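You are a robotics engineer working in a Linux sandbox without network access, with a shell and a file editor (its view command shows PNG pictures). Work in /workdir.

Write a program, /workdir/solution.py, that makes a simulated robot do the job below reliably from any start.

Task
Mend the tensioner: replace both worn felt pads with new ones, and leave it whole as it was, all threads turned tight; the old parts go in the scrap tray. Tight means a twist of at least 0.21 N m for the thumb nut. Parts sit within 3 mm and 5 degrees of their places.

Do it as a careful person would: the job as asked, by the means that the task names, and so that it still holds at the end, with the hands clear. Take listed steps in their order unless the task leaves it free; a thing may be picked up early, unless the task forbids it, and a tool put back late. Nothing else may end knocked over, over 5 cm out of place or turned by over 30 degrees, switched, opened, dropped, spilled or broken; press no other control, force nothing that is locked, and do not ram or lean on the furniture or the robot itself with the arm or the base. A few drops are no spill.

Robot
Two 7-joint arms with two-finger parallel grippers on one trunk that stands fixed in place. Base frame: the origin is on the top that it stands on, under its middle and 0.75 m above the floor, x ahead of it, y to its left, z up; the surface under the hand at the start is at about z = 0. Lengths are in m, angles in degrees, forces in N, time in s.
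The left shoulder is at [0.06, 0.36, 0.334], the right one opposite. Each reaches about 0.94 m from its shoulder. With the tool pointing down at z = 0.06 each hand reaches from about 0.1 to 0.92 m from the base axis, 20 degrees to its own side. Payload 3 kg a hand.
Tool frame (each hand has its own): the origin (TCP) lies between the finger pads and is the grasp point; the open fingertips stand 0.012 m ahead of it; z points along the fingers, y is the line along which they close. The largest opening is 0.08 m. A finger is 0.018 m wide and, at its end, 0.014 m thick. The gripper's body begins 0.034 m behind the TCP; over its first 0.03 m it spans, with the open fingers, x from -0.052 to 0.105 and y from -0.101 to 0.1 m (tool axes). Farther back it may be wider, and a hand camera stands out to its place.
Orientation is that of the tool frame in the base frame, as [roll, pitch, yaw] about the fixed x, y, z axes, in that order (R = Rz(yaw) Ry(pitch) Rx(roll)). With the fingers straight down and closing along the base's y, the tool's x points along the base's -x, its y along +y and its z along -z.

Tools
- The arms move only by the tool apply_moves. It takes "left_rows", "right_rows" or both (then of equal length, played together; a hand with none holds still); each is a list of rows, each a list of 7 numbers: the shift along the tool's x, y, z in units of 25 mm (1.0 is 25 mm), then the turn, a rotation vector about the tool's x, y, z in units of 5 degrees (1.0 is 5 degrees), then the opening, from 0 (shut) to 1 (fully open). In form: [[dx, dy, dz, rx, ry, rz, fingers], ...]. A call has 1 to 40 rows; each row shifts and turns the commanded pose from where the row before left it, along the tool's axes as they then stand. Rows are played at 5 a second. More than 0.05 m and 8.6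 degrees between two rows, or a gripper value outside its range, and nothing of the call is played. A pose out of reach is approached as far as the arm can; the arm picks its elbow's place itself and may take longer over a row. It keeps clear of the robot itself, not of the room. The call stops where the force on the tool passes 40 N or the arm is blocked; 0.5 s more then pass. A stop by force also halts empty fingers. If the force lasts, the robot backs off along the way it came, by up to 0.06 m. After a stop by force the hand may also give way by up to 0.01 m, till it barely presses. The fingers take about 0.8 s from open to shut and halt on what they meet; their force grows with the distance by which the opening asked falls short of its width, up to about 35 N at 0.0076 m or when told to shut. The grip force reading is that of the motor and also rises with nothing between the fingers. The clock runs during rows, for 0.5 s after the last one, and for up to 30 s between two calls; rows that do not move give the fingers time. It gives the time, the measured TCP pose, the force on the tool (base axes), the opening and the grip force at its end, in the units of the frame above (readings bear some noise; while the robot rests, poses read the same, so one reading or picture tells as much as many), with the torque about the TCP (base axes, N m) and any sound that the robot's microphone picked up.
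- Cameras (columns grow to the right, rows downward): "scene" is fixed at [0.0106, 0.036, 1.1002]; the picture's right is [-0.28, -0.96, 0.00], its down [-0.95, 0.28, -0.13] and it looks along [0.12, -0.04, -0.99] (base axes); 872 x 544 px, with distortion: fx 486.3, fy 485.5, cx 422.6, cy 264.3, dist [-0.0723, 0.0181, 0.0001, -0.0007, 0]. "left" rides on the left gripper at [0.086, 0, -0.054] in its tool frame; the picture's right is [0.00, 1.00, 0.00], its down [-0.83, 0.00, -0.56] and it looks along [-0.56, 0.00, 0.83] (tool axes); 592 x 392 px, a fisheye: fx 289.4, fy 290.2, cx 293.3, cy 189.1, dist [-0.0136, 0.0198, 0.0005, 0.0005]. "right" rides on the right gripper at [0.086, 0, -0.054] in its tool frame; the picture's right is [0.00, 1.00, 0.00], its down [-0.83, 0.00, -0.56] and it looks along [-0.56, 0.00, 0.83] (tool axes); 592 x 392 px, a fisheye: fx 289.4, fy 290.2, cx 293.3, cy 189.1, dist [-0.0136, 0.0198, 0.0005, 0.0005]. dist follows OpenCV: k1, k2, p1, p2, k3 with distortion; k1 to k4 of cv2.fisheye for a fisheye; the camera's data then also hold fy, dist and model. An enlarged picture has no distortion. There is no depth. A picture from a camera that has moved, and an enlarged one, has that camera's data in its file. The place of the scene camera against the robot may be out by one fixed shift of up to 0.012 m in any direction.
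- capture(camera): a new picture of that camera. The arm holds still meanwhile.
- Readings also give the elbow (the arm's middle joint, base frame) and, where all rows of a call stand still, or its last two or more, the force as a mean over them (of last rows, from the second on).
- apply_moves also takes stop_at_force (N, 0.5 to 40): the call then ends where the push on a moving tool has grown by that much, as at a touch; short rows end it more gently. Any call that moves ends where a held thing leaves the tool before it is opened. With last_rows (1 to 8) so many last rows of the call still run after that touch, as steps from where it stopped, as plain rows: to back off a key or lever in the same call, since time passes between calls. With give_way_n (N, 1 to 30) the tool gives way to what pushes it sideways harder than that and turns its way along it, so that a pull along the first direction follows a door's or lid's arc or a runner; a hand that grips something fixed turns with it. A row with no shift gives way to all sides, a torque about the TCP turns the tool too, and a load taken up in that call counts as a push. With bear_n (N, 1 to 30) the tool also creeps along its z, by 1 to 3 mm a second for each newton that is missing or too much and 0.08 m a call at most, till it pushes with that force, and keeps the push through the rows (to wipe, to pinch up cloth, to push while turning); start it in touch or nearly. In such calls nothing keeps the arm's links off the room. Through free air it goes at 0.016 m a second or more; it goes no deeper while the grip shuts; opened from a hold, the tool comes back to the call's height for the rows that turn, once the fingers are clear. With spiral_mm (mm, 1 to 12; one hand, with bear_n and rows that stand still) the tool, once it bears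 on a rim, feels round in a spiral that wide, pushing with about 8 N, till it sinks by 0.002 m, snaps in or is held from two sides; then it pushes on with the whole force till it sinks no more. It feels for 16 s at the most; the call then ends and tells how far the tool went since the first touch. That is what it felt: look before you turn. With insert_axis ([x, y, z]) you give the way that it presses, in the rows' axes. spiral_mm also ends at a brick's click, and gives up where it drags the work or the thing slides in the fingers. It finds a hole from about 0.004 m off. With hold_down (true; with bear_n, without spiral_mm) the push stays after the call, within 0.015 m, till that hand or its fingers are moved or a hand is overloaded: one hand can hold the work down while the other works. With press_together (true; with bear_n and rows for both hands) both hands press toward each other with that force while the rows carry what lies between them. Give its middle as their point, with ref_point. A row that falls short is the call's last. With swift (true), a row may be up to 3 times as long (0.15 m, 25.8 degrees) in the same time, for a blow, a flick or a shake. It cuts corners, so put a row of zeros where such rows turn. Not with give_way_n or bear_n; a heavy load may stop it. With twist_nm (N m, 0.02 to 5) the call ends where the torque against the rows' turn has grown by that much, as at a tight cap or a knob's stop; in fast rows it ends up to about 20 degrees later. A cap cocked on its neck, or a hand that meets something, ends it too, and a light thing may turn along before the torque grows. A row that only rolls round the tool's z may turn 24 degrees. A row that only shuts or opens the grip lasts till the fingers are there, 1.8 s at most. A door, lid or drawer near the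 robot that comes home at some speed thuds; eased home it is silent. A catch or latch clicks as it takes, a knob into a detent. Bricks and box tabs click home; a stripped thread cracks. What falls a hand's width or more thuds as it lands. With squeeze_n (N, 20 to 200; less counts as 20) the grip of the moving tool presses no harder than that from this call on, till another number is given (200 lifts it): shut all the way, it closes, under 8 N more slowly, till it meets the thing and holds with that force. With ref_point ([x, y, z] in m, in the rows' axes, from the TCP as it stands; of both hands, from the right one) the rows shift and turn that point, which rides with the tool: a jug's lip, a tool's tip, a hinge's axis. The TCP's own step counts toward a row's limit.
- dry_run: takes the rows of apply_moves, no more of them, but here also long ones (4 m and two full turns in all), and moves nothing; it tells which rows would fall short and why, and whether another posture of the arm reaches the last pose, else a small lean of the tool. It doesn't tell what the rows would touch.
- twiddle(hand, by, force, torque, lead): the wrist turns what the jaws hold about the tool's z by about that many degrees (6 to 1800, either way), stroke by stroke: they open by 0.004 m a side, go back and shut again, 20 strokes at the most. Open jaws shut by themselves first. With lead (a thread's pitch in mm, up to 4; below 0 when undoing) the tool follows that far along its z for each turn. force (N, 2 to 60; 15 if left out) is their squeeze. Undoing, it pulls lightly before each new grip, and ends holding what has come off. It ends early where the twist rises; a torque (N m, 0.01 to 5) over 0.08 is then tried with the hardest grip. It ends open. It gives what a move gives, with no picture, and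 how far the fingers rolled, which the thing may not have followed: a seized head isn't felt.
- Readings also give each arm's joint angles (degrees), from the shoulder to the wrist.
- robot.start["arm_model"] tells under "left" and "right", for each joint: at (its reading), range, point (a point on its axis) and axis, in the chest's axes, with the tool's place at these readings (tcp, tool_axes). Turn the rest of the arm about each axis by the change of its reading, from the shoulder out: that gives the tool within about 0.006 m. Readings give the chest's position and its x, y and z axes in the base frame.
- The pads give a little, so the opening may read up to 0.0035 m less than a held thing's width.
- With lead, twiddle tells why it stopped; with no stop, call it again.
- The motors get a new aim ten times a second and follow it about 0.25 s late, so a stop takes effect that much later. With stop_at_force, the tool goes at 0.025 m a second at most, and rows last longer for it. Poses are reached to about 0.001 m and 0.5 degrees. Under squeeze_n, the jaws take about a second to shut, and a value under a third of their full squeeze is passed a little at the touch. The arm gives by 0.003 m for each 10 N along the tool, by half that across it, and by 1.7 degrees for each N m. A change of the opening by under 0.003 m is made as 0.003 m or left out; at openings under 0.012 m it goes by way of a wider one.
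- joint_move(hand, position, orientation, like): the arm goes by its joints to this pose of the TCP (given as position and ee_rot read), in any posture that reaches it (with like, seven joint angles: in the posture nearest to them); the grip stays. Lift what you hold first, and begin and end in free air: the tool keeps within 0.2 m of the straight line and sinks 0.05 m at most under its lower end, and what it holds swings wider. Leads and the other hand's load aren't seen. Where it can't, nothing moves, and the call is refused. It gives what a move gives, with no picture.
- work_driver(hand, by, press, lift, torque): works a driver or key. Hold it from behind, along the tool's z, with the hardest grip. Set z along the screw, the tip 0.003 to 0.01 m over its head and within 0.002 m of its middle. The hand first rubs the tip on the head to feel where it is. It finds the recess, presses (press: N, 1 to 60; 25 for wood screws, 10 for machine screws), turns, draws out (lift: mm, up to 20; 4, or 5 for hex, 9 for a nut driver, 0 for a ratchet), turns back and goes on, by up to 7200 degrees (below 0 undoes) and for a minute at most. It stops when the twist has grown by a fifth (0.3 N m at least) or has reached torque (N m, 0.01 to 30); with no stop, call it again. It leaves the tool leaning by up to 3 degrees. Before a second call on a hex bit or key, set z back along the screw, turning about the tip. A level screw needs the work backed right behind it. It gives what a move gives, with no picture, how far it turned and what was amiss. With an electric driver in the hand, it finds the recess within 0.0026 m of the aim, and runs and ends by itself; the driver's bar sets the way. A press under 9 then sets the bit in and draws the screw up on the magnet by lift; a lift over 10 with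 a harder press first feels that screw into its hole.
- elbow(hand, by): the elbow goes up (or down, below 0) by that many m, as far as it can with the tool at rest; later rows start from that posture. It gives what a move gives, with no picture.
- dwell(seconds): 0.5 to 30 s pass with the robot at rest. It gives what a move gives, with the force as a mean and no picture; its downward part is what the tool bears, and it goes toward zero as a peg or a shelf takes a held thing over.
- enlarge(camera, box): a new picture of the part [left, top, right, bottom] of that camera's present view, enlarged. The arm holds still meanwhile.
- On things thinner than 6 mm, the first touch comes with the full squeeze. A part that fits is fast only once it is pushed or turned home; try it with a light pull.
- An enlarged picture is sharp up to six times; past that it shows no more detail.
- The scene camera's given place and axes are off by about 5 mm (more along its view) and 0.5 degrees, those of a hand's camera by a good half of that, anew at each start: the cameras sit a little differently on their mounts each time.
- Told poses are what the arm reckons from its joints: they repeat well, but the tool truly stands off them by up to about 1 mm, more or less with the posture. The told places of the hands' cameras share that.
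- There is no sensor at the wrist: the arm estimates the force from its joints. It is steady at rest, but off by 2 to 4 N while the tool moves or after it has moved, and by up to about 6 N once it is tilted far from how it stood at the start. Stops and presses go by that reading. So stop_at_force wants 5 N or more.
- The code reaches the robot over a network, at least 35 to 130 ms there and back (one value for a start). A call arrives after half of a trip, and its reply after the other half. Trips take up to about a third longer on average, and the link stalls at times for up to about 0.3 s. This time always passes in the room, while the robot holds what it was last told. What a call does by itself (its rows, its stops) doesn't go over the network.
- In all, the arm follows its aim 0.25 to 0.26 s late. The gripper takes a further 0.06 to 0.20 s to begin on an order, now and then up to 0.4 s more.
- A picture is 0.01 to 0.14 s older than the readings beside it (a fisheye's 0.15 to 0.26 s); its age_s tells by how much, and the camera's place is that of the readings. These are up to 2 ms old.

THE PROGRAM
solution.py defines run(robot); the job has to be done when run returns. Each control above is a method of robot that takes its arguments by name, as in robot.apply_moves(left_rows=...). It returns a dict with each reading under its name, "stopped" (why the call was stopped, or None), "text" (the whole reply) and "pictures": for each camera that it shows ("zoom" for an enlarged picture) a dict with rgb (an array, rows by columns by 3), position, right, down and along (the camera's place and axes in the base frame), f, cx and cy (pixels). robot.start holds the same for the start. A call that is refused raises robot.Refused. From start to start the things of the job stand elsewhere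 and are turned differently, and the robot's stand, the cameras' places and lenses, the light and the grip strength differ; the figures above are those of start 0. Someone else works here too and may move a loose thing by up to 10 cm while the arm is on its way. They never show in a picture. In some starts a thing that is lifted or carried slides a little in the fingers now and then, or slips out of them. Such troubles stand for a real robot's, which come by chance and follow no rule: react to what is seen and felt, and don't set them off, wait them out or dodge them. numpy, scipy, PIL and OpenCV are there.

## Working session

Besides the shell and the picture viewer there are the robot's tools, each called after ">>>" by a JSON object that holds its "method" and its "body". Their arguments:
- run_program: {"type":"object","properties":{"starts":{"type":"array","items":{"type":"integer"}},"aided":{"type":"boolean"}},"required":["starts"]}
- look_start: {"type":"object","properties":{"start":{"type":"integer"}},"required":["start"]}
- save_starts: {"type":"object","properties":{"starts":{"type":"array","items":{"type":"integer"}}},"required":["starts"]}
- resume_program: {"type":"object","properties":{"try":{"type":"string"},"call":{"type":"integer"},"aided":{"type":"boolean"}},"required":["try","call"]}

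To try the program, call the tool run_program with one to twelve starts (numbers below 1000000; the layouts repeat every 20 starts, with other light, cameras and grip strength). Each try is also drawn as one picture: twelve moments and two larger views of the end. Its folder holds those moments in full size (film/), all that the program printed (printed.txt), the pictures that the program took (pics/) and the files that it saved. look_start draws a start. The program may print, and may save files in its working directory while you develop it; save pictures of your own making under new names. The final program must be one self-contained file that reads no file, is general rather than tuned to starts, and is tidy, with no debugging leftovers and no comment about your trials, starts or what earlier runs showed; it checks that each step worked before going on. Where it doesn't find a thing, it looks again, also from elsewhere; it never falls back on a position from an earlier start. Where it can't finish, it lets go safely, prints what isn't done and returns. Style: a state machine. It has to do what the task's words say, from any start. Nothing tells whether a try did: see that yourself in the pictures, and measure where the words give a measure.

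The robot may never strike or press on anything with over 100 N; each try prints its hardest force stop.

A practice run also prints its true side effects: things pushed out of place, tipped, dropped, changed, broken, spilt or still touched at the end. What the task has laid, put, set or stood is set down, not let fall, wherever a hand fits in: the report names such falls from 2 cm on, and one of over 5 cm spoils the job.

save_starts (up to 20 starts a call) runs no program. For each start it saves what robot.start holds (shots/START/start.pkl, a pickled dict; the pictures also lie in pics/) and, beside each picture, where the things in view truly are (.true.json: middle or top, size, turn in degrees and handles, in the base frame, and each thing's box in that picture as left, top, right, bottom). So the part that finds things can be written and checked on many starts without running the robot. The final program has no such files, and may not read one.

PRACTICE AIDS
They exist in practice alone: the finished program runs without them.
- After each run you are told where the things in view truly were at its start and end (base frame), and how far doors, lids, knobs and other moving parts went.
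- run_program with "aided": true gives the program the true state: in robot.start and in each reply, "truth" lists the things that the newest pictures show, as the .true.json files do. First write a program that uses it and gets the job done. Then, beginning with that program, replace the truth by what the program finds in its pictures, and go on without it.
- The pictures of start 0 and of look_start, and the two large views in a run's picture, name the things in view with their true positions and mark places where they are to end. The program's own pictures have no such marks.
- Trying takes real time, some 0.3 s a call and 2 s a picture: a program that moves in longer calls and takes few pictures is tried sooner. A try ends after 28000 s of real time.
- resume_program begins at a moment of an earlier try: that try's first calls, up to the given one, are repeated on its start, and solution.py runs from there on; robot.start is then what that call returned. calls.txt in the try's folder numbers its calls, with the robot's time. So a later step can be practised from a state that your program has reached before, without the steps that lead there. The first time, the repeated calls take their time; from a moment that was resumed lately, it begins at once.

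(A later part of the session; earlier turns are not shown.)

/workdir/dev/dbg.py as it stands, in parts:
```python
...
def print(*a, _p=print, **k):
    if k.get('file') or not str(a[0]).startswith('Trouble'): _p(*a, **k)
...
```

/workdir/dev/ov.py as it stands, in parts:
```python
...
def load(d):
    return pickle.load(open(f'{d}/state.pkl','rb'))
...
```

```bash
cd /workdir; cat dev/src/50_job.py
```

```text
# ---------------------------------------------------------------------------------------------
# The job
# ---------------------------------------------------------------------------------------------

LOOKOUTS = [Stance(np.array(point), heading, pitch) for point, heading, pitch in (
    ([0.36, -0.20, 0.36], -90, 12), ([0.27, 0.10, 0.31], -90, 12), ([0.24, 0.24, 0.31], -90, 20),
    ([0.22, 0.12, 0.31], 0, 12), ([0.24, 0.10, 0.31], -200, 20), ([0.40, -0.25, 0.31], -200, 12),
    ([0.36, -0.15, 0.31], -20, 12))]
OFF_THE_WALL = np.array([-0.04, 0.0, 0.035])
LEFT_ARM_AWAY = dict(position=[0.367, 0.419, 0.832], orientation=[-173.0, 8.9, -179.1],
                     like=[60, -8, -60, 35, 0, 140, 0])

TO_UNDO, OFF, TO_TIGHTEN, TIGHT = 'to undo', 'off', 'to tighten', 'tight'
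HALF_TURNS = 13                 # from where a nut's thread takes until it is home
LEAD = 0.000625                 # of half a turn
UNDO_FROM, TIGHTEN_FROM = -160, 20
LEAST_TWIST, AMPLE_TWIST = 0.27, 0.45
PATIENCE, MOST_STEPS = 20, 200


class Job:
    """The state machine. Each state is a method that returns the next state."""

    def __init__(self, robot):
        self.robot, self.arm, self.left_arm = robot, Arm(robot, 'right'), Arm(robot, 'left')
        self.bench, self.mount, self.mat = Bench(), np.zeros(6), None
        self.site = self.tray = None        # the frames of the guard in its place, and of the tray
        self.stack = list(WORN_STACK)
        self.nuts, self.half_turns = [TO_UNDO, TO_UNDO], [HALF_TURNS, HALF_TURNS]
        self.idle_twist = []
        self.loose, self.scrap = [], []     # parts on the bench; poses of pads in the tray's frame
        self.refuted, self.taken = [], []   # parts that were not there; places found occupied
        self.tried = []                     # grasps and shoves that have not got the part that is sought
        self.held = self.hold = None        # the kind in the hand, and its frame in the tool's
        self.doubts = False                 # whether the last hold could not be made out
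        self.astray = None                  # the part to be searched for if the step fails
        self.fell = False                   # whether that part was not set down but slipped out
        self.views, self.tour = [], iter(LOOKOUTS)
        self.resume = self.make_room

    def run(self):
        state, troubles = self.make_room, 0
        for _ in range(MOST_STEPS):
            try:
                state = state()
            except (Trouble, self.robot.Refused) as trouble:
                print(f'Trouble in {state.__name__}: {trouble}')
                state, troubles = self.recover, troubles + 1
            if state is None:
                return
            if troubles > PATIENCE:
                break
        self.give_up()

    # ----- states: getting ready

    def make_room(self):
        left, right = (arm.stance.shifted(OFF_THE_WALL) for arm in (self.left_arm, self.arm))
        self.left_arm.move(left, left.at_height(0.45), replace(left, p=np.array([0.46, 0.40, 0.68])))
        self.resume = self.survey
        self.robot.joint_move(hand='left', **LEFT_ARM_AWAY)
        self.arm.move(right, right.at_height(0.42), replace(LOOKOUTS[0].at_height(0.42), heading=-135))
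        return self.survey

    def survey(self):
        """Find the tensioner by its guard, seen alike from two places."""
        views = []
        for lookout in LOOKOUTS:
            self.arm.move(lookout)
            views.append(self.look())
            guard = find_guard(views[-1])
            if guard and may_reach(over := Stance(guard.at_height(HIGH).p + [-0.02, 0.03, 0], -90, 12)):
                self.arm.move(over)
                views.append(self.look())
                if (again := find_guard(views[-1])) and apart(guard.p, again.p) < 0.025:
                    self.site, self.views = again.facing(-90), views
                    return self.measure
        raise Trouble('the tensioner is not in sight')

    def measure(self):
        """Look at the guard from all round, for its exact place and the camera's."""
        views = []
        for swing, z in ((0, 0.22), (-80, 0.13), (0, 0.12), (80, 0.13)):
            self.arm.move(Stance(self.site.at_height(z).p, self.site.yaw + swing))
            views.append(self.look())
        mount, site = calibrate(views, self.site, studs_with_nuts)
        if min(support(view, GUARD, site, studs_with_nuts(site)) for view in views) < 0.75:
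            raise Trouble('the guard could not be measured')
        self.mount, self.site = mount, site
        for view in [*self.views, views[0]][::-1]:
            view.camera = view.told.nudged(mount)
            self.note_tray(view)
            self.note(view, NEW_PAD)
        self.resume = self.decide
        return self.decide

    def decide(self):
        is_tidy = all(part.lies_on_mat for part in self.loose)
        if self.held is WORN_PAD and self.holds_level():
            return self.discard
        if self.held is not None:
            if not (is_tidy and self.held is self.wanted and self.holds_squarely()):
                return self.set_aside
            return self.start_nut if self.held is NUT else self.fit_part
        if self.astray is not None:
            return self.search
        if not is_tidy:
            return self.fetch
        if TO_UNDO in self.nuts:
            return self.undo_nut
        if TO_TIGHTEN in self.nuts:
            return self.tighten_nut
        if self.wanted is not None:
            return self.fetch
        return self.lift_off if self.stack != MENDED_STACK[:len(self.stack)] else self.inspect

    # ----- states: taking apart

    def undo_nut(self):
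        stud = self.nuts.index(TO_UNDO)
        self.reach_nut(stud, UNDO_FROM)
        for _ in range(HALF_TURNS + 8):
            self.grip_nut(stud, UNDO_FROM)
            self.arm.move(replace(self.arm.stance, heading=UNDO_FROM + 180), swing=22.5)
            self.half_turns[stud] = max(-1, self.half_turns[stud] - 1)
            if self.half_turns[stud] < 0 and self.arm.feel(self.arm.height + 0.008, 8, 0.002, slack=0.01):
                self.nuts[stud], self.held, self.hold = OFF, NUT, plain_hold(NUT)
                self.rise()
                return self.set_aside
        raise Trouble('a thumb nut does not come off')

    def lift_off(self):
        part = Part(self.stack[-1], self.seat(self.stack))
        self.go(Grasp().stance(part).at_height(TRAVEL))
        self.stack.pop()
        self.astray = part
        if not self.sits(self.look(), part, bare_studs(self.site)):
            raise Trouble(f'the {part.kind.name} is not seen on the stack')
        self.take(part, Grasp())
        return self.decide

    def set_aside(self):
        """Put the held part down on the mat, as nearly flat and upright as the hand can."""
        kind, room, here = self.held, self.room(whole=True), self.arm.stance
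        leeway = 0.006 if self.measure_hold() else None
        slope, at_last = righted(kind, Part(kind, here.frame @ self.hold).slope(here.heading) - here.pitch)
        yaws = [here.heading, *range(-270, 90, 45 if self.holds_level() else 15)] if kind is NUT else (-90, -180, 0)
        next_grasp = Grasp(pitch=LEAST_PITCH if at_last == 180 else 0)
        toppling = Frame(np.zeros(3), turn('x', 30 if kind.flat else 0))
        places = (Part.lying(kind, pose.p, pose.yaw, slope).pose @ toppling
                  for pose in parking_places(kind.flat or kind, yaws, next_grasp, self.site, room, self.loose))
        goal = self.go_over(room, (self.stance_on(pose, 0.0) for pose in places))
        self.put_down(goal, leeway)
        if abs(slope) < 3 and not kind.flat:
            self.astray = Part(kind, Frame.level(*self.astray.pose.p[:2], kind.height, self.astray.pose.yaw))
            if self.sight(self.astray):
                self.loose.insert(0, self.astray)
                self.astray = None
        return self.decide

    def discard(self):
        if self.tray is None and not self.look_about(self.note_tray):
            raise Trouble('the scrap tray is nowhere in sight')
        tray = self.tray
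        floors = [TRAY_FLOOR + level * WORN_PAD.height for level in range(len(self.scrap) + 1)]
        goal = self.go_over(self.room(), starmap(self.stance_on, tray_places(tray, floors)))
        if not self.note_tray(self.look()):
            if not self.look_about(self.note_tray):
                raise Trouble('the scrap tray is nowhere in sight')
            return self.discard
        if apart(self.tray.p, tray.p) > 0.004 or abs(wrap(self.tray.yaw - tray.yaw)) > 3:
            return self.discard
        self.put_down(goal, 0.012)
        view, pad = self.look(), self.astray.pose
        self.note_tray(view)
        for seen in patches(view, WORN_PAD, pad.p[2]):
            if self.astray and apart(seen.p, pad.p) < 0.015 and self.in_tray(seen):
                self.scrap.append(self.tray.inverse() @ seen)
                self.astray = None
        return self.decide

    # ----- states: putting together

    def fetch(self):
        """Pick up a part that has fallen awkwardly, or else the one that is wanted next."""
        part = self.sought
        if part is None:
            return self.comb
        askew = abs(wrap(part.bearing - self.site.yaw, 0, 180))
        if part.kind is not NUT and part.tilt < 20 and askew < 8 and apart(part.middle, self.site.p) < 0.005:
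            return self.press_home
        room, shape = self.room(but=part), part.edgewise if part.is_on_edge else part
        options = ((grasp, grasp.stance(shape)) for grasp in grasps(shape))
        options = {stance: grasp for grasp, stance in options if stance.opening <= WIDE_OPEN}
        for tight in (room, room.snug()):
            way, goal = self.plan(room, tight, (goal for goal in options if tight.takes(goal, opening=shape.kind.width)))
            if way:
                break
        else:
            return self.shove
        self.arm.move(*way)
        grasp, planned = options[goal], part.pose
        for reach in (0.012, 0.016) if part.lies_on_mat else ():
            seen = self.sight(part) or part.sureness > 0
            if not seen or apart(part.pose.p, planned.p) > reach or abs(wrap(part.pose.yaw - planned.yaw)) > 8:
                self.arm.move(way[-1])
                if not seen:
                    self.loose.remove(part)
                    self.astray = part
                return self.decide
            self.arm.move(grasp.stance(part).raised(NEAR))
        self.loose.remove(part)
        self.take(shape, grasp)
        may_be_upside_down = part.kind is NUT and not part.lies_on_mat
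        return self.set_aside if may_be_upside_down else self.decide

    def fit_part(self):
        """Lower the held part over the studs."""
        kind = self.held
        seat = self.seat([*self.stack, kind])
        above = seat.at_height(STUD_TOP + kind.height + 0.012)
        self.go(self.stance_for(seat).at_height(TRAVEL))
        self.arm.move(self.stance_for(above))
        if not self.is_held_well():
            self.rise()
            return self.set_aside
        self.arm.settle(self.stance_for(above))
        home = self.stance_for(seat).p[2]
        for force in (6, 8, 10, 12):
            arrived = self.arm.feel(home - (0.0005 if kind.soft else 0.004), force, 0.002)
            if arrived or self.arm.height < home + 0.002 or not self.grips(kind):
                break
            if (self.arm.frame @ self.hold).p[2] - kind.height > STUD_TOP - 0.008:     # the holes miss the studs
                self.arm.feel_round(8, 3)
        if self.arm.height > home + 0.003:
            raise Trouble(f'the {kind.name} does not go down on the studs')
        self.let_go()
        self.arm.feel(STUD_TOP + 0.014, 10, 0.005)
        self.arm.move(Grasp().stance(Part(kind, seat)).at_height(TRAVEL))
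        if not self.sits(self.look(), Part(kind, seat), bare_studs(self.site)):
            raise Trouble(f'the {kind.name} does not sit in its place')
        self.stack.append(kind)
        self.astray = None
        return self.decide

    def start_nut(self):
        stud = self.nuts.index(OFF)
        seat = Frame.level(*studs(self.site)[stud][:2], NUT_TOP + HALF_TURNS * LEAD, TIGHTEN_FROM)
        self.go(self.stance_for(seat).at_height(TRAVEL))
        if not self.is_held_well():
            return self.set_aside
        goal = self.stance_for(seat)
        self.arm.settle(goal.raised(0.015))
        if self.arm.feel(goal.p[2] - 0.006, shift=0.002):
            raise Trouble('the thumb nut met no stud')
        if self.arm.height > goal.p[2] + 0.004:
            self.arm.feel_round(6, 3)
        if self.arm.height > goal.p[2] + 0.004:
            raise Trouble('the thumb nut does not go onto its stud')
        self.let_go()
        self.nuts[stud], self.half_turns[stud], self.astray = TO_TIGHTEN, 0, None
        return self.tighten_nut

    def tighten_nut(self):
        stud = self.nuts.index(TO_TIGHTEN)
        self.reach_nut(stud, TIGHTEN_FROM)
        twist = 0.0
        for _ in range(HALF_TURNS + 10):
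            self.grip_nut(stud, TIGHTEN_FROM)
            end = replace(self.arm.stance, heading=TIGHTEN_FROM - 180)
            if self.half_turns[stud] < HALF_TURNS - 2 and not self.arm.play([end], swing=22.5, twist_nm=0.3):
                self.idle_twist.append(self.arm.read('moment')[2])
            else:
                twist = self.turn_by_feel(end)
            if twist >= LEAST_TWIST:
                break
            self.half_turns[stud] += self.arm.stance.heading < end.heading + 90
        if twist < LEAST_TWIST or self.half_turns[stud] < HALF_TURNS - 4:
            self.nuts[stud], self.half_turns[stud] = TO_UNDO, min(self.half_turns[stud], HALF_TURNS)
            raise Trouble('a thumb nut does not come home tight on its thread')
        print(f'A thumb nut is tight, at {twist:.2f} N m.')
        self.nuts[stud] = TIGHT
        self.rise()
        return self.decide

    def inspect(self):
        self.go(Stance(self.site.at_height(TRAVEL).p, self.site.yaw))
        if not self.sits(self.look(), Part(GUARD, self.site), studs_with_nuts(self.site)):
            raise Trouble('the guard is not seen in its place')
        self.go(LOOKOUTS[0])
        print('The tensioner is mended.')

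    # ----- states: when something has gone wrong

    def recover(self):
        if self.resume != self.decide:
            self.arm.move(self.arm.stance.at_height(max(HIGH, self.arm.stance.p[2])))
            return self.resume
        self.arm.rest()
        if not self.grips(self.held):
            self.fell |= self.held is not None
            self.let_go()
        self.arm.ease()
        self.rise()
        return self.decide if self.held is None else self.set_aside

    def search(self):
        """Find out where a part has got to."""
        lost, self.astray = self.astray, None
        part = self.locate(lost)
        if part is None and lost.kind is not NUT and apart(lost.middle, self.site.p) < 0.015:
< truncated lines 312-436 >
...      elif kind is WORN_PAD and self.in_tray(part.pose) and not fell:
            self.scrap.append(self.tray.inverse() @ part.pose)
        else:
            self.loose.insert(0, part)

    def seat(self, stack):
        """The pose of the top part of a stack."""
        return self.site.at_height(PEDESTAL_TOP + sum(kind.height for kind in stack))

    def room(self, but=None, whole=False):
        """The room on the bench without one of the parts, or as it will be with the tensioner whole."""
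        state = () if whole else (self.stack, [nut != OFF for nut in self.nuts])
        boxes = tensioner_boxes(self.site, *state) + (tray_boxes(self.tray) if self.tray else [])
        boxes += [box_of(part) for part in self.loose + self.scrapped if part is not but]
        return Room(self.bench, boxes + self.taken * whole, [box_of(but)] if but else [])

    def in_tray(self, pose):
        return bool(self.tray and Box(self.tray, TRAY.length, TRAY.width).covers(pose.apply(skin(WORN_PAD))).all())

    def grips(self, kind):
        """Whether the fingers are shut on something about as wide as a part of this kind."""
        return (kind is not None and 0.6 * kind.width - 0.002 < self.arm.read('opening') < kind.width + 0.008
                and self.arm.read('finger_force') > 1.0)

    @property
    def slide(self):
        """How the held part is off a plain hold."""
        return plain_hold(self.held).inverse() @ self.hold

    def holds_level(self):
        return self.slide.angle < 32 and abs(self.slide.R[2, 1]) < 0.1

    def holds_squarely(self):
        squeezed = self.held.soft and self.arm.stance.opening == 0
        return (abs(self.slide.p[0]) < 0.006 and abs(self.slide.p[2]) < 0.003 and not squeezed
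                and Part(self.held, self.slide).tilt < 4 and abs(self.slide.yaw) < 2.5)

    def stance_for(self, pose):
        """How the hand must stand for the part that it holds to have a pose."""
        tool = pose @ self.hold.inverse()
        return Stance.of(tool, self.arm.stance.opening, natural_heading(tool.p))

    def stance_on(self, pose, floor):
        """The same, at the height at which the part, or else the hand, comes down on a floor."""
        stance = self.stance_for(pose)
        lowest = [stance.frame.apply(points)[:, 2].min() - clearance for points, clearance in (
            (self.hold.apply(skin(self.held)), 0), (finger_points(self.held.release), FINGER_CLEARANCE + 0.0002),
            (PALM, PALM_CLEARANCE + 0.0002))]
        return stance.raised(floor - min(lowest))

    # ----- looking

    def look(self):
        self.arm.rest()
        picture = self.robot.capture(camera='right')['pictures']['right']
        if self.mat is None:
            self.mat = mat_colour(View(picture, self.mount, (1, 1, 1)))
        view = View(picture, self.mount, self.mat)
        if self.held is not PLATE:      # which mirrors the mat
            self.bench.add(view)
        return view

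    def look_about(self, finds):
        """Look from one place after another until a picture shows what is sought. Returns whether one did."""
        for lookout in self.tour:
            way = self.route(self.room(), replace(lookout, opening=self.arm.stance.opening if self.held else WIDE_OPEN))
            if way:
                self.arm.move(*way)
                if finds(self.look()):
                    return True
        self.tour, self.refuted = iter(LOOKOUTS), []
        return False

    def note(self, view, kind, least=0.5):
        """Remember what may be loose parts of a kind. Returns whether there were new ones."""
        count = len(self.loose)
        for guess in patches(view, kind, kind.height):
            known = any(apart(guess.p, part.pose.p) < 0.02 for part in self.loose + self.scrapped + self.refuted)
            if not known and apart(guess.p, self.site.p) > 0.035 and self.bench.lies_open(kind, guess):
                pose = snap_level(view, kind, guess, 0.008)
                if support(view, kind, pose) > least:
                    self.loose.append(Part(kind, pose))
        return len(self.loose) > count

    def note_tray(self, view):
        tray = find_tray(view, self.tray)
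        self.tray = tray or self.tray
        return tray is not None

    def sight(self, part):
        """Bring the pose of a part on the mat up to date. Returns whether it is still there."""
        view = self.look()
        pose = snap_level(view, part.kind, part.pose, 0.012)
        if not is_there(view, part.kind, pose):
            return False
        part.pose = pose
        return True

    def locate(self, part):
        """Look from all sides round the place where a part was. Returns it as it now lies, or None."""
        spot, room = part.middle, self.room(but=part)
        for _ in range(2):
            views, headings = [], natural_heading(spot) + np.arange(-120, 121, 60)
            for heading in headings[::1 if self.arm.stance.heading < headings[2] else -1]:
                if way := next(filter(None, (self.route(room, stance) for stance in lookouts(spot, heading))), None):
                    self.arm.move(*way)
                    views.append(self.look())
            if len(views) < 2:
                return None
            room = self.room(but=part)
            found = make_out(views, part.kind.flat or part.kind, spot, room)
            if apart(found.middle, spot) < (0.08 if found.sureness > Search.SURE else 0.03):
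                break
            spot = found.middle
        return found if found.sureness > Search.SURE else None

    def sits(self, view, part, uprights):
        """Whether a part is seen in its place on the studs."""
        pose = vote(view, part.kind, part.pose, (0.0015, 0.0015, 0, 0, 0, 1.5), uprights)
        pose = fit(view, part.kind, pose, (0.001, 0.001, 0.001, 0, 0, 1), uprights)
        return support(view, part.kind, pose, uprights) > 0.55

    def measure_hold(self):
        """See how the part sits in the fingers. Returns whether that could be told."""
        if self.held.flat or self.slide.angle > 45:
            return False
        view, kind, tool = self.look(), self.held, self.arm.frame
        if not self.grips(kind):
            raise Trouble(f'the {kind.name} has left the fingers')
        if kind.soft:       # which is squeezed, and may stay a little askew
            kind = replace(kind, width=min(self.arm.read('opening'), kind.width))
        pose = vote(view, kind, tool @ self.hold, (0.011, 0, 0.004, 0, 8, 6 * kind.soft))
        spin = 0 if kind is NUT else 2 if kind.soft else 0.3
        pose = fit(view, kind, pose, (0.002, 0.0004, 0.002, 0.3, 2, spin))
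        if support(view, kind, pose) < 0.6:
            return False
        self.hold = tool.inverse() @ pose
        return True

    def is_held_well(self):
        """If the hold cannot be made out, the part is taken anew once; after that feel has to do."""
        self.doubts = not self.measure_hold() and not self.doubts
        return not self.doubts and self.holds_squarely()

    # ----- doing

    def fits(self, room, stance, winding=140):
        load = (self.hold.apply(skin(self.held)), self.held.release) if self.held else ()
        return may_reach(stance, winding) and room.takes(stance, *load)

    def route(self, room, goal, below=(), kinds=(low_ways, high_ways)):
        """A free way in reach to a stance, from which the hand can go on to those below."""
        here, hub = self.arm.stance, self.site.at_height(TRAVEL).p
        if not self.fits(room, goal):
            return None
        for ways in kinds:
            free = (way for way in ways(here, goal, hub) if all(
                self.fits(room, stance, 160) if ways is low_ways else may_reach(stance, 160)
                for stance in steps(here, way, 0.02, 10)))
            for way in islice(free, 3):
                hitch = self.arm.hitch([*way, *below])
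                if hitch is None:
                    return way
                if 'no clear posture' in hitch:
                    return None
        return None

    def plan(self, room, tight, goals):
        """One of the first of these low stances that fit in the tight room, and the way to its hover; or None twice.

        What slips out on a high way bounces far, so a low way to a worse stance is preferred.
        """
        goals = (goal for goal in goals if self.fits(tight, goal) and self.fits(tight, goal.raised(NEAR))
                 and not goal.is_among(self.arm.balks + self.tried))
        while batch := list(islice(goals, 12 if self.held else 1)):
            for ways, goal in product((low_ways, high_ways), batch):
                if way := self.route(room, hover_over(goal), (goal.raised(NEAR), goal), [ways]):
                    return way, goal
        return None, None

    def go_over(self, room, goals):
        """Carry the held part to over one of these stances. Returns which."""
        way, goal = self.plan(room, room, goals)
        if way is None:
            raise Trouble(f'there is no room to put the {self.held.name} down')
        self.arm.move(*way)
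        return goal

    def go(self, goal):
        way = self.route(self.room(), goal)
        if way is None:
            raise Trouble('there is no free way')
        self.arm.move(*way)

    def rise(self):
        """Go up to the height for travel, by feel as long as the fingers are among things."""
        if not self.arm.feel(max(self.arm.stance.p[2], min(self.arm.stance.p[2] + 0.025, 0.105)), 15, 0.005):
            raise Trouble('the hand is caught')
        self.arm.move(self.arm.stance.at_height(max(TRAVEL, self.arm.stance.p[2])), shift=0.015)

    def shut(self, part):
        """Shut the fingers on a part. Returns whether they hold it.

        To pinch felt they start from close by, and again if they have overshot.
        """
        if not (part.kind.soft and part.is_level):
            self.arm.fingers(0.0)
            return self.grips(part.kind)
        for gap in (0.003, 0.004, 0.0025, 0.005):
            self.arm.fingers(part.kind.width + gap)
            self.arm.fingers(pinch(part.kind))
            self.arm.rest()
            if 1.8 < self.arm.read('finger_force') < 7:
                break
        return self.grips(part.kind)

    def take(self, part, grasp):
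        """Shut the fingers on a part and lift it, slowly as long as it may be on the studs."""
        kind, goal, self.astray = part.kind, grasp.stance(part), part
        self.tried.append(goal)
        self.arm.settle(goal.raised(NEAR))
        if not self.arm.feel(goal.p[2], 8) and self.arm.height > goal.p[2] + 0.003:
            raise Trouble(f'the fingers met something over the {kind.name}')
        if grasp.skew and kind.soft:    # a pinch would leave it askew
            self.arm.fingers(0.0)
        if not self.shut(part):
            raise Trouble(f'the fingers did not shut on the {kind.name}')
        self.held, self.hold = kind, grasp.hold(part)
        self.bench.clear(box_of(part))
        on_studs = apart(goal.p, self.site.p) < 0.06
        if not self.arm.feel(max(goal.p[2] + 0.02, (STUD_TOP + 0.025) * on_studs), 15, 0.004):
            raise Trouble(f'the {kind.name} is caught')
        self.arm.move(replace(hover_over(goal), opening=self.arm.stance.opening), shift=0.02)
        if not self.grips(kind):
            raise Trouble(f'the {kind.name} has left the fingers')
        self.tour, self.refuted, self.tried = iter(LOOKOUTS), [], []

    def put_down(self, goal, leeway):
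        """Set the held part down; it may touch sooner by the leeway.

        Without one it is not known how the part hangs in the fingers, so it is felt for early and pressed flat.
        """
        kind, (early, force) = self.held, (NEAR, 6) if leeway else (2 * NEAR, 14)
        self.arm.move(goal.raised(early), shift=0.02)
        self.arm.feel(goal.p[2] - (0.0005 if kind.soft else 0.004), force)
        if leeway and self.arm.height > goal.p[2] + leeway:
            self.taken.append(box_of(Part(kind, self.arm.frame @ self.hold)))
            raise Trouble(f'something lies where the {kind.name} was to go')
        self.let_go()
        goal = replace(goal, opening=self.arm.stance.opening)
        self.arm.move(goal.raised(NEAR), hover_over(goal), shift=0.02)

    def let_go(self):
        """Open the fingers a little. What they held is astray until it has been seen again."""
        opening = self.arm.read('opening') + 0.01
        if self.held is not None:
            self.astray, opening = Part(self.held, self.arm.frame @ self.hold), max(opening, self.held.release)
        self.held = self.hold = None
        self.arm.fingers(min(WIDE_OPEN, opening))

    def nut_stance(self, stud, heading):
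        z = NUT_TOP + NUT.grip_height + max(0, HALF_TURNS - self.half_turns[stud]) * LEAD
        return Stance(np.array([*studs(self.site)[stud][:2], z]), heading, opening=NUT.release)

    def reach_nut(self, stud, heading):
        goal = self.nut_stance(stud, heading)
        if np.linalg.norm(goal.p - self.arm.stance.p) > 0.008:
            self.go(goal.at_height(TRAVEL))
            self.arm.settle(goal.raised(0.025))
            if not self.arm.feel(goal.p[2], 8, 0.005):
                self.miss_nut(stud)

    def grip_nut(self, stud, heading):
        """Open, swing back to the start of a stroke, and shut on the nut."""
        here, start = self.arm.stance, self.nut_stance(stud, heading)
        self.arm.move(replace(here, opening=start.opening), replace(start, heading=here.heading), start, start,
                      replace(start, opening=0.0), swing=22.5)
        if abs(self.arm.read('opening') - NUT.width) > 0.004:
            self.miss_nut(stud)

    def miss_nut(self, stud):
        if self.half_turns[stud] < 3:       # so loose that it may have come off
            self.nuts[stud], self.astray = OFF, Part(NUT, Frame.level(*studs(self.site)[stud]))
        raise Trouble('the fingers did not get hold of a thumb nut')

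    def turn_by_feel(self, end):
        """Turn a nut on in small steps. Returns the twist at which it came to bear, or 0.

        With a weak grip the fingers ride over the knurl, and so open a little, before the twist is ample.
        The reading has an offset, so the twist is taken as its fall when the fingers open.
        """
        idle = np.median(self.idle_twist or [0.0])
        twists, narrowest = [], self.arm.read('opening')
        for stance in steps(self.arm.stance, [end], 0.01, 6):
            self.arm.move(stance)
            twists.append(self.arm.read('moment')[2])
            narrowest = min(narrowest, self.arm.read('opening'))
            rides, peak = self.arm.read('opening') > narrowest + 0.0004, max(twists[-4:])
            if peak - idle > (LEAST_TWIST if rides else AMPLE_TWIST):
                self.arm.fingers(NUT.release)
                return peak - self.arm.read('moment')[2]
        return 0.0


def run(robot):
    Job(robot).run()
```

```bash
cd /workdir; sed -n 305,440p dev/src/50_job.py; cat dev/t_nh.py; cat dev/build.sh; cat dev/dbg.py
```

```text
        return self.decide if self.held is None else self.set_aside

    def search(self):
        """Find out where a part has got to."""
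        lost, self.astray = self.astray, None
        part = self.locate(lost)
        if part is None and lost.kind is not NUT and apart(lost.middle, self.site.p) < 0.015:
            self.loose.insert(0, Part(lost.kind, self.seat([*self.stack, lost.kind])))      # to be felt for
        elif part is None:
            self.refuted.append(lost)
            raise Trouble(f'the {lost.kind.name} is not near where it was')
        else:
            self.enter(part)
        return self.decide

    def comb(self):
        """Look all over the bench for the part that is wanted: from afar, and then spot by spot."""
        kind = self.wanted
        if self.look_about(lambda view: self.note(view, kind, 0.25)):
            self.astray = self.loose.pop() if kind is NUT else None     # which may lie upside down
            return self.decide
        spots, found = lattice((0.08, 0.26, 0.44), np.arange(-0.54, 0.55, 0.18), [kind.height]), []
        for spot in sorted(spots, key=lambda spot: apart(spot, self.site.p)):
            if part := self.locate(Part(kind, Frame.level(*spot))):
                found.append(part)
                if part.sureness > Search.CERTAIN:
                    break
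        if not found:
            print(f'The {kind.name} is nowhere on the bench.')
            return self.give_up
        self.enter(max(found, key=lambda part: part.sureness))
        return self.decide

    def press_home(self):
        """Feel for a part that has slipped onto the studs and may hang askew there, press it down and take it anew."""
        part = self.sought
        seat = self.seat([*self.stack, part.kind])
        self.go(Stance(seat.at_height(TRAVEL).p, seat.yaw, opening=0.0))
        self.loose.remove(part)
        if self.arm.feel(seat.p[2] + FINGERTIP - 0.005, 8, 0.002):
            raise Trouble(f'the {part.kind.name} is not on the studs')
        felt = seat.at_height(max(seat.p[2], self.arm.height - FINGERTIP))
        self.rise()
        self.take(Part(part.kind, felt), Grasp())
        return self.decide

    def shove(self):
        """Bring a part that the fingers cannot get round into the open."""
        noted = self.sought
        self.loose.remove(noted)
        part = noted if noted.sureness else self.locate(noted)
        if part is None:
            self.refuted.append(noted)
            return self.decide
        if apart(part.middle, noted.middle) > 0.01 or part.kind is WORN_PAD and self.in_tray(part.pose):
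            self.enter(part)
            return self.decide
        room = self.room(but=part)
        tight, strokes = room.snug(), {}
        for options in shoves(part, tight):
            strokes.update(islice((stroke for stroke in options if all(self.fits(tight, end) for end in stroke)), 40))
        way, start = self.plan(room, tight, strokes)
        if not way:
            self.loose.insert(0, part)
            return self.clear_the_way
        self.astray = part
        self.tried.append(start)
        self.arm.move(*way, start.raised(NEAR))
        on_top = box_of(part).covers(start.p) and not start.opening
        if self.arm.feel(start.p[2] - 0.008 * on_top) != on_top:
            self.arm.play([strokes[start].at_height(self.arm.stance.p[2] - 0.002 * on_top)], 0.004, stop_at_force=20)
            self.bench.clear(box_of(part))
        self.rise()
        return self.search

    def clear_the_way(self):
        """Remove what keeps the hand from a part: its loose neighbours, or else the top of the tensioner."""
        part, self.tried = self.sought, []
        neighbours = [other for other in self.loose if other is not part and apart(other.middle, part.middle) < 0.1]
        if neighbours and not part.hinders:
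            neighbours[0].hinders = True
            return self.fetch
        if self.stack and apart(part.middle, self.site.p) < 0.08:
            self.nuts = [OFF if nut == OFF else TO_UNDO for nut in self.nuts]
            return self.undo_nut if TO_UNDO in self.nuts else self.lift_off
        self.loose.remove(part)
        self.refuted.append(part)
        raise Trouble(f'the hand cannot get at the {part.kind.name}')

    def give_up(self):
        try:
            if self.held is not None:
                self.rise()
                self.set_aside()
        except (Trouble, self.robot.Refused):
            self.arm.play([self.arm.stance.at_height(0.012)], 0.004, stop_at_force=6)
        self.arm.fingers(min(WIDE_OPEN, self.arm.read('opening') + 0.02))
        self.arm.play([self.arm.stance.at_height(HIGH)])
        print(f'Not finished. On the studs: {", ".join(kind.name for kind in self.stack) or "nothing"}; '
              f'thumb nuts: {" and ".join(self.nuts)}; worn pads in the tray: {len(self.scrap)} of 2.')

    # ----- what is known

    @property
    def wanted(self):
        """The kind of part to be brought next, if any."""
        if self.stack.count(WORN_PAD) + len(self.scrap) < 2:
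            return WORN_PAD
        if self.stack == MENDED_STACK:
            return NUT if OFF in self.nuts else None
        return MENDED_STACK[len(self.stack)] if self.stack == MENDED_STACK[:len(self.stack)] else None

    @property
    def sought(self):
        """The loose part to be picked up next, if one is known."""
        due = (part for part in self.loose if part.hinders or not part.lies_on_mat or part.kind is self.wanted)
        return min(due, key=lambda part: (not part.hinders, part.lies_on_mat), default=None)

    @property
    def scrapped(self):
        return [Part(WORN_PAD, self.tray @ pose) for pose in self.scrap]

    def enter(self, part):
        """Enter a part that has been found. What fell where it belongs counts as loose, to be set down anew."""
        kind, seat = part.kind, self.seat([*self.stack, part.kind])
        fell, self.fell = self.fell, False
        stud = int(np.argmin([apart(part.pose.p, stud) for stud in studs(self.site)]))
        if kind is NUT and part.tilt < 1 and apart(part.pose.p, studs(self.site)[stud]) < 0.004:
            self.nuts[stud], self.half_turns[stud] = TO_TIGHTEN if self.stack == MENDED_STACK else TO_UNDO, 0
        elif kind is not NUT and part.is_level and np.linalg.norm(part.pose.p - seat.p) < 0.004 and not fell:
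            self.stack.append(kind)
        elif kind is WORN_PAD and self.in_tray(part.pose) and not fell:
            self.scrap.append(self.tray.inverse() @ part.pose)
        else:
            self.loose.insert(0, part)

# nut hold statistics: measured vs truth
exec(open('/workdir/dev/ov.py').read().split("if __name__")[0])
rows=[]
for d in sorted(glob.glob('/workdir/runs/0[45][0-9]_start*')):
    if int(d.split('/')[-1][:3])<44 or not os.path.exists(d+'/state.pkl'): continue
    S=load(d); k=0
    for s in S['seen']:
        if s['kind']!='thumb nut' or s['state']!='start_nut' or not s['truth']: continue
        k+=1
        if k>4: break
        tool=Frame(*s['tool']); m=plain_hold(NUT).inverse()@(tool.inverse()@Frame(s['p'],s['R']))
        t=min((t for t in s['truth'] if t['name']=='thumb nut'),key=lambda t:np.linalg.norm(np.array(t['centre'])-s['p']))
        tp=(plain_hold(NUT).inverse()@tool.inverse()).apply(np.array(t['centre']))+[0,0,.008]
        v=view(d,s['n'],S); c=np.median(top_colours(v,NUT,Frame(s['p'],s['R'])),0)
        rows.append((d[-12:],s['n'],m.p*1000,Part(NUT,m).tilt,tp*1000,t.get('tilt',0),s['s'],c[2]/c[1],c[1]))
pickle.dump(rows,open('/tmp/nh.pkl','wb'))
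print(len(rows)); e=np.array([r[2]-r[4] for r in rows]); print('err mean',e.mean(0).round(2),'sd',e.std(0).round(2))
for r in rows:
    if np.abs(r[2]).max()>1.8 or r[3]>2.5 or r[7]>.6 or np.abs(r[4]).max()>2.5: print(r[0],r[1],r[2].round(1),'%.1f'%r[3],'true',r[4].round(1),r[5],'sup %.2f b%.2f g%.0f'%r[6:])
#!/bin/bash
# build.sh [final]
cd /workdir/dev
cat src/*.py > /workdir/solution.py
if [ "$1" != final ]; then
  S=$(python - <<'P'
import re
s=open('/workdir/solution.py').read()
s=s[s.index('# ----- states'):s.index('# ----- what is known')]
print(re.findall(r'def (\w+)\(self\)',s))
P
)
  echo "STATES = $S" >> /workdir/solution.py; cat dbg.py >> /workdir/solution.py
fi
python -m py_compile /workdir/solution.py && python -m pyflakes /workdir/solution.py 2>/dev/null; wc -l /workdir/solution.py


# ======================= development only =======================
import os as _os, time as _time, pickle as _pickle, traceback as _tb
_LOG = open('log.txt', 'w')
def _log(*a): print(*a, file=_LOG, flush=True)
def _f(fr): return '(%s|%s)' % (' '.join('%.1f' % v for v in fr.p * 1000), ' '.join('%.1f' % v for v in Rotation.from_matrix(fr.R).as_euler('xyz', degrees=True)))
class _Proxy:
    def __init__(s, r): s.r = r; s.start = r.start; s.Refused = r.Refused; s.n = 0; s.t = 0; s.dry = 0; s.truth = None; s.pic = 0
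    def __getattr__(s, name):
        def call(**kw):
            s.n += 1
            out = getattr(s.r, name)(**kw)
            if name == 'dry_run':
                s.dry += 1; m = out.get('right hand would fall short')
            elif name == 'capture':
                s.truth = out.get('truth'); s.pic = s.n
                if s.truth: _log('   truth', s.n, ' '.join('%s%s/%s/%s' % (t['name'].split()[0][:4], [round(v * 1000) for v in t.get('centre', t.get('top'))], t['yaw'], t.get('tilt', 0)) for t in s.truth if t['name'] not in ('leaflet', 'stock carton')).replace(', ', ','))
            else:
                s.t = out['t']
                extra = [l for l in out['text'].split('\n') if not l.startswith(('left', 'right', 'chest', 't:', 'head', 'stopped', 'stops so'))]
                _log('   %d t%.1f' % (s.n, s.t), {k: (len(v) if k.endswith('rows') else v) for k, v in kw.items() if k in ('right_rows', 'stop_at_force', 'bear_n', 'twist_nm')}, [round(v * 1000, 1) for v in out['right_position']], out['right_ee_rot'], 'F', out['right_contact_force'], 'Mz', out['right_moment'][2], 'op', out['right_opening'], out['right_finger_force'], 'J', [round(a) for a in out['right_joint angles']], (out['stopped'] or '')[30:90], extra or '')
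            return out
        return call
_P = None
_hitch = Arm.hitch
def hitch(self, path):
    m = _hitch(self, path)
    if m: _log('   dry', _P.n, (path[-1].p * 1000).round().tolist(), path[-1].angles.round().tolist(), 'via', len(path), 'of', len(list(steps(self.stance, path, 0.08, 30))), m[m.index('('):][:110].replace('the arm would ', ''))
    return m
Arm.hitch = hitch
_look = Job.look
def look(self):
    v = _look(self); v.n = _P.pic; v.tool = self.arm.frame
    return v
Job.look = look
_support = support
_SEEN = []
def support(view, kind, pose, uprights=()):
    s = _support(view, kind, pose, uprights)
    c = top_colours(view, kind, pose); r, _, b = np.median(c / c[:, 1:2], axis=0); g = c[:, 1]
    _log('  see', view.n, kind.name, _f(pose), 'sup %.2f r%.2f b%.2f g%.0f groove%.2f' % (s, r, b, np.median(g), g[6:15].min() / min(np.median(g[:6]), np.median(g[15:]))))
    _SEEN.append(dict(n=view.n, kind=kind.name, w=kind.width, p=pose.p, R=pose.R, up=list(uprights), s=s, state=_P.state, tool=(view.tool.p, view.tool.R), truth=_P.truth if view.n == _P.pic else None))
    return s
_check = Job.measure_hold
def measure_hold(self):
    r = _check(self); _log('  hold', r, self.held.name, _f(plain_hold(self.held).inverse() @ self.hold)); return r
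Job.measure_hold = measure_hold
_srun = Search.run
def _search_run(self):
    pose, sure = _srun(self); part = Part(self.kind, pose)
    _log('  SEARCH', self.kind.name, [v.n for v in self.views], 'sure %.2f' % sure, (pose.apply([0, 0, -self.kind.height / 2]) * 1000).round().tolist(), 'tilt %.0f bearing %.0f' % (part.tilt, part.bearing))
    _SEARCHES.append(dict(ns=[v.n for v in self.views], kind=self.kind.name, p=pose.p, R=pose.R, sure=sure, spot=self.cells[len(self.cells) // 2, len(self.cells) // 2, 0], boxes=[(b.pose.p, b.pose.R, b.length, b.width) for b in _ROOM[0].boxes], heights=_ROOM[0].heights.astype(np.float16), truth=_P.truth))
    return pose, sure
Search.run = _search_run
_SEARCHES, _ROOM = [], [None]
_sinit = Search.__init__
def _search_init(self, views, kind, spot, room):
    _ROOM[0] = room; _sinit(self, views, kind, spot, room)
Search.__init__ = _search_init
_take = Job.take
def take(self, part, grasp):
    _log('  take', part.kind.name, 'tilt %.0f' % part.tilt, grasp); return _take(self, part, grasp)
Job.take = take
def print(*a, _p=print, **k):
    if k.get('file') or not str(a[0]).startswith('Trouble'): _p(*a, **k)
def _wrap_state(name):
    f = getattr(Job, name)
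    def g(self):
        _P.state = name; c0 = _time.process_time()
        _log('STATE', name, 'call', _P.n, 't%.0f' % _P.t, 'held', self.held and self.held.name, [k.name.split()[0] for k in self.stack], self.nuts, self.half_turns, 'loose', [(p.kind.name, (p.pose.p[:2] * 1000).round().tolist()) for p in self.loose], 'dry', _P.dry, 'cpu%.0f' % c0)
        if name == 'decide':
            _pickle.dump({k: v for k, v in self.__dict__.items() if k in ('mount', 'mat')} | dict(searches=_SEARCHES, seen=_SEEN, heights=self.bench.heights), open('state.pkl', 'wb'))
        try: return f(self)
        except (Trouble, self.robot.Refused) as e:
            _log('TROUBLE', name, _P.n, str(e)[:200]); raise
    g.__name__ = name
    setattr(Job, name, g)
for _n in STATES: _wrap_state(_n)
def run(robot):
    global _P
    _P = _Proxy(robot); _P.state = ''
    job = _P.job = Job(_P)
    try: job.run()
    except Exception:
        _log(_tb.format_exc()); print(_tb.format_exc()[-400:])
    _pickle.dump(dict(mount=job.mount, mat=job.mat, searches=_SEARCHES, seen=_SEEN, heights=job.bench.heights), open('state.pkl', 'wb'))
    _log('END t%.0f calls %d dry %d' % (_P.t, _P.n, _P.dry))
```

```bash
cd /workdir; cat dev/ov.py; python - <<'E'
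import pickle,numpy as np
rows=pickle.load(open('/tmp/nh.pkl','rb'))
for r in rows[::7]: print(r[0],r[1],r[2].round(1),'%.1f'%r[3],'true',r[4].round(1),r[5],'sup %.2f b%.2f g%.0f'%r[6:])
E
```

```text
# ov.py rundir out cols cell [n or n:kindprefix]...   overlays of logged sightings
import pickle,glob,sys,json,os
for f in sorted(glob.glob('/workdir/dev/src/[0-4]*.py')): exec(open(f).read())
KINDS={k.name:k for k in (NUT,GUARD,PLATE,NEW_PAD,WORN_PAD,TRAY)}
def kind_of(s):
    k=KINDS[s['kind']]; return replace(k,width=s.get('w',k.width)) if k.soft else k
def load(d):
    return pickle.load(open(f'{d}/state.pkl','rb'))
def view(d,n,S=None):
    S=S or load(d); caps=[int(l.split()[0]) for l in open(f'{d}/calls.txt') if 'capture' in l]
    fs=sorted(glob.glob(f'{d}/pics/*_right.png'),key=lambda f:int(os.path.basename(f).split('_')[0]))[1:]; f=fs[caps.index(n)]
    P=json.load(open(f[:-3]+'json')); P['rgb']=cv2.imread(f)[:,:,::-1]
    v=View(P,S['mount'],S['mat']); v.raw=P['rgb']; return v
def draw(v,kind,pose,up=(),s=3,pad=25):
    e=Edges(v,kind,pose,2.5,up); im=cv2.resize(v.raw[:,:,::-1],None,fx=s,fy=s,interpolation=cv2.INTER_CUBIC).copy()
    if len(e.pixels)==0: return im
    o,t=e.peaks()
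    for p,oo,tt in zip(e.pixels,o,t): cv2.circle(im,tuple(((p+.5)*s-.5).round().astype(int).tolist()),2,(0,0,255) if abs(oo)>1 or tt<.2 else (255,0,0),-1)
    m=(e.pixels.min(0)+e.pixels.max(0))/2; h=np.ptp(e.pixels,axis=0).max()/2+pad
    a=np.maximum((m-h)*s,0).astype(int); b=((m+h)*s).astype(int)
    return im[a[1]:b[1],a[0]:b[0]]
def sheet(ims,out,cols,cell):
    rows=[]
    ims2=[]
    for im,t in ims:
        k=cell/max(im.shape[:2]); im=cv2.resize(im,None,fx=k,fy=k,interpolation=cv2.INTER_AREA)[:cell,:cell].copy(); cv2.putText(im,t,(4,14),0,.45,(255,0,255),1); ims2.append(im)
    for i in range(0,len(ims2),cols):
        r=ims2[i:i+cols]; o=np.zeros((max(x.shape[0] for x in r),cell*cols,3),np.uint8)
        for j,x in enumerate(r): o[:x.shape[0],j*cell:j*cell+x.shape[1]]=x
        rows.append(o)
    cv2.imwrite(out,np.vstack(rows))
if __name__=='__main__':
    out,cols,cell=sys.argv[1],int(sys.argv[2]),int(sys.argv[3]); ims=[]
    for a in sys.argv[4:]:
        if a.startswith('runs/'): d='/workdir/'+a; S=load(d); continue
        if a=='map':
            h=S['heights']; ims.append((cv2.applyColorMap(np.uint8(h[::-1,::-1]/.28*255),cv2.COLORMAP_JET).repeat(3,0).repeat(3,1),'map')); continue
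        n,_,k=a.partition(':'); n=int(n); v=view(d,n,S)
        ss=[s for s in S['seen'] if s['n']==n and s['kind'].startswith(k)] if k!='raw' else []
        if not ss: ims.append((v.raw[:,:,::-1].copy(),f'{d[-3:]} {n}'))
        for s in ss[:1]: ims.append((draw(v,kind_of(s),Frame(s['p'],s['R']),s['up']),f"{d[-3:]} {n} {s['kind']} {s['s']:.2f}"))
    sheet(ims,out,cols,cell)
044_start600 756 [-4.4 -0.1 -2.2] 2.4 true [-0.1  0.  -0.8] 0 sup 0.90 b0.53 g164
044_start603 434 [-3.7  0.5 -0.9] 1.3 true [-0.6 -0.5 -0.1] 0 sup 0.85 b0.70 g257
044_start607 542 [-3.9  0.4 -2.1] 3.0 true [-0.6 -0.6 -0.8] 0 sup 0.90 b0.46 g62
045_start604 423 [-2.9  0.6 -1.5] 1.9 true [-0.1  0.  -0.4] 1 sup 0.83 b0.64 g247
045_start613 469 [-2.9 -0.2 -3.4] 2.9 true [ 0.1  0.6 -2.3] 0 sup 0.73 b0.70 g228
045_start617 532 [-4.  -0.1 -1.6] 0.6 true [-1.3  0.2 -0.6] 0 sup 0.81 b0.53 g217
045_start619 472 [-4.2 -0.1 -3. ] 2.9 true [-1.7  0.5 -0.9] 0 sup 0.92 b0.46 g79
046_start621 435 [10.9  0.1  0.9] 2.2 true [-0.1  0.   0.5] 0 sup 0.31 b1.10 g258
046_start623 546 [-4.1  0.4 -1.9] 1.5 true [-1.2  0.   0.3] 0 sup 0.88 b0.58 g223
046_start627 419 [-2.5  0.6 -1.2] 0.7 true [-0.   0.5 -0.1] 0 sup 0.79 b0.52 g156
048_start705 1070 [-3.2 -0.6 -1.1] 2.9 true [-1.  -0.3 -0.3] 0 sup 0.85 b0.87 g258
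049_start726 889 [-4.2  0.2 -0.7] 1.3 true [-0.8  0.1  0.3] 0 sup 0.85 b0.55 g177
049_start735 981 [-5.7 -0.3 -2.8] 3.0 true [-1.3  0.1 -0.4] 0 sup 0.85 b0.54 g119
053_start620 1111 [-4.5 -0.1 -1.6] 2.2 true [-1.8 -0.2  0.5] 0 sup 0.92 b0.53 g118
054_start640 549 [-3.2  0.  -1.3] 2.7 true [-0.3 -0.  -0. ] 0 sup 0.90 b0.51 g154
```

```bash
cd /workdir/dev; python ov.py /tmp/a.png 3 420 runs/044_start600 756 runs/044_start607 542 runs/045_start613 469 runs/049_start735 981 runs/046_start621 435 runs/045_start619 472 && echo ok
```

```text
ok
```

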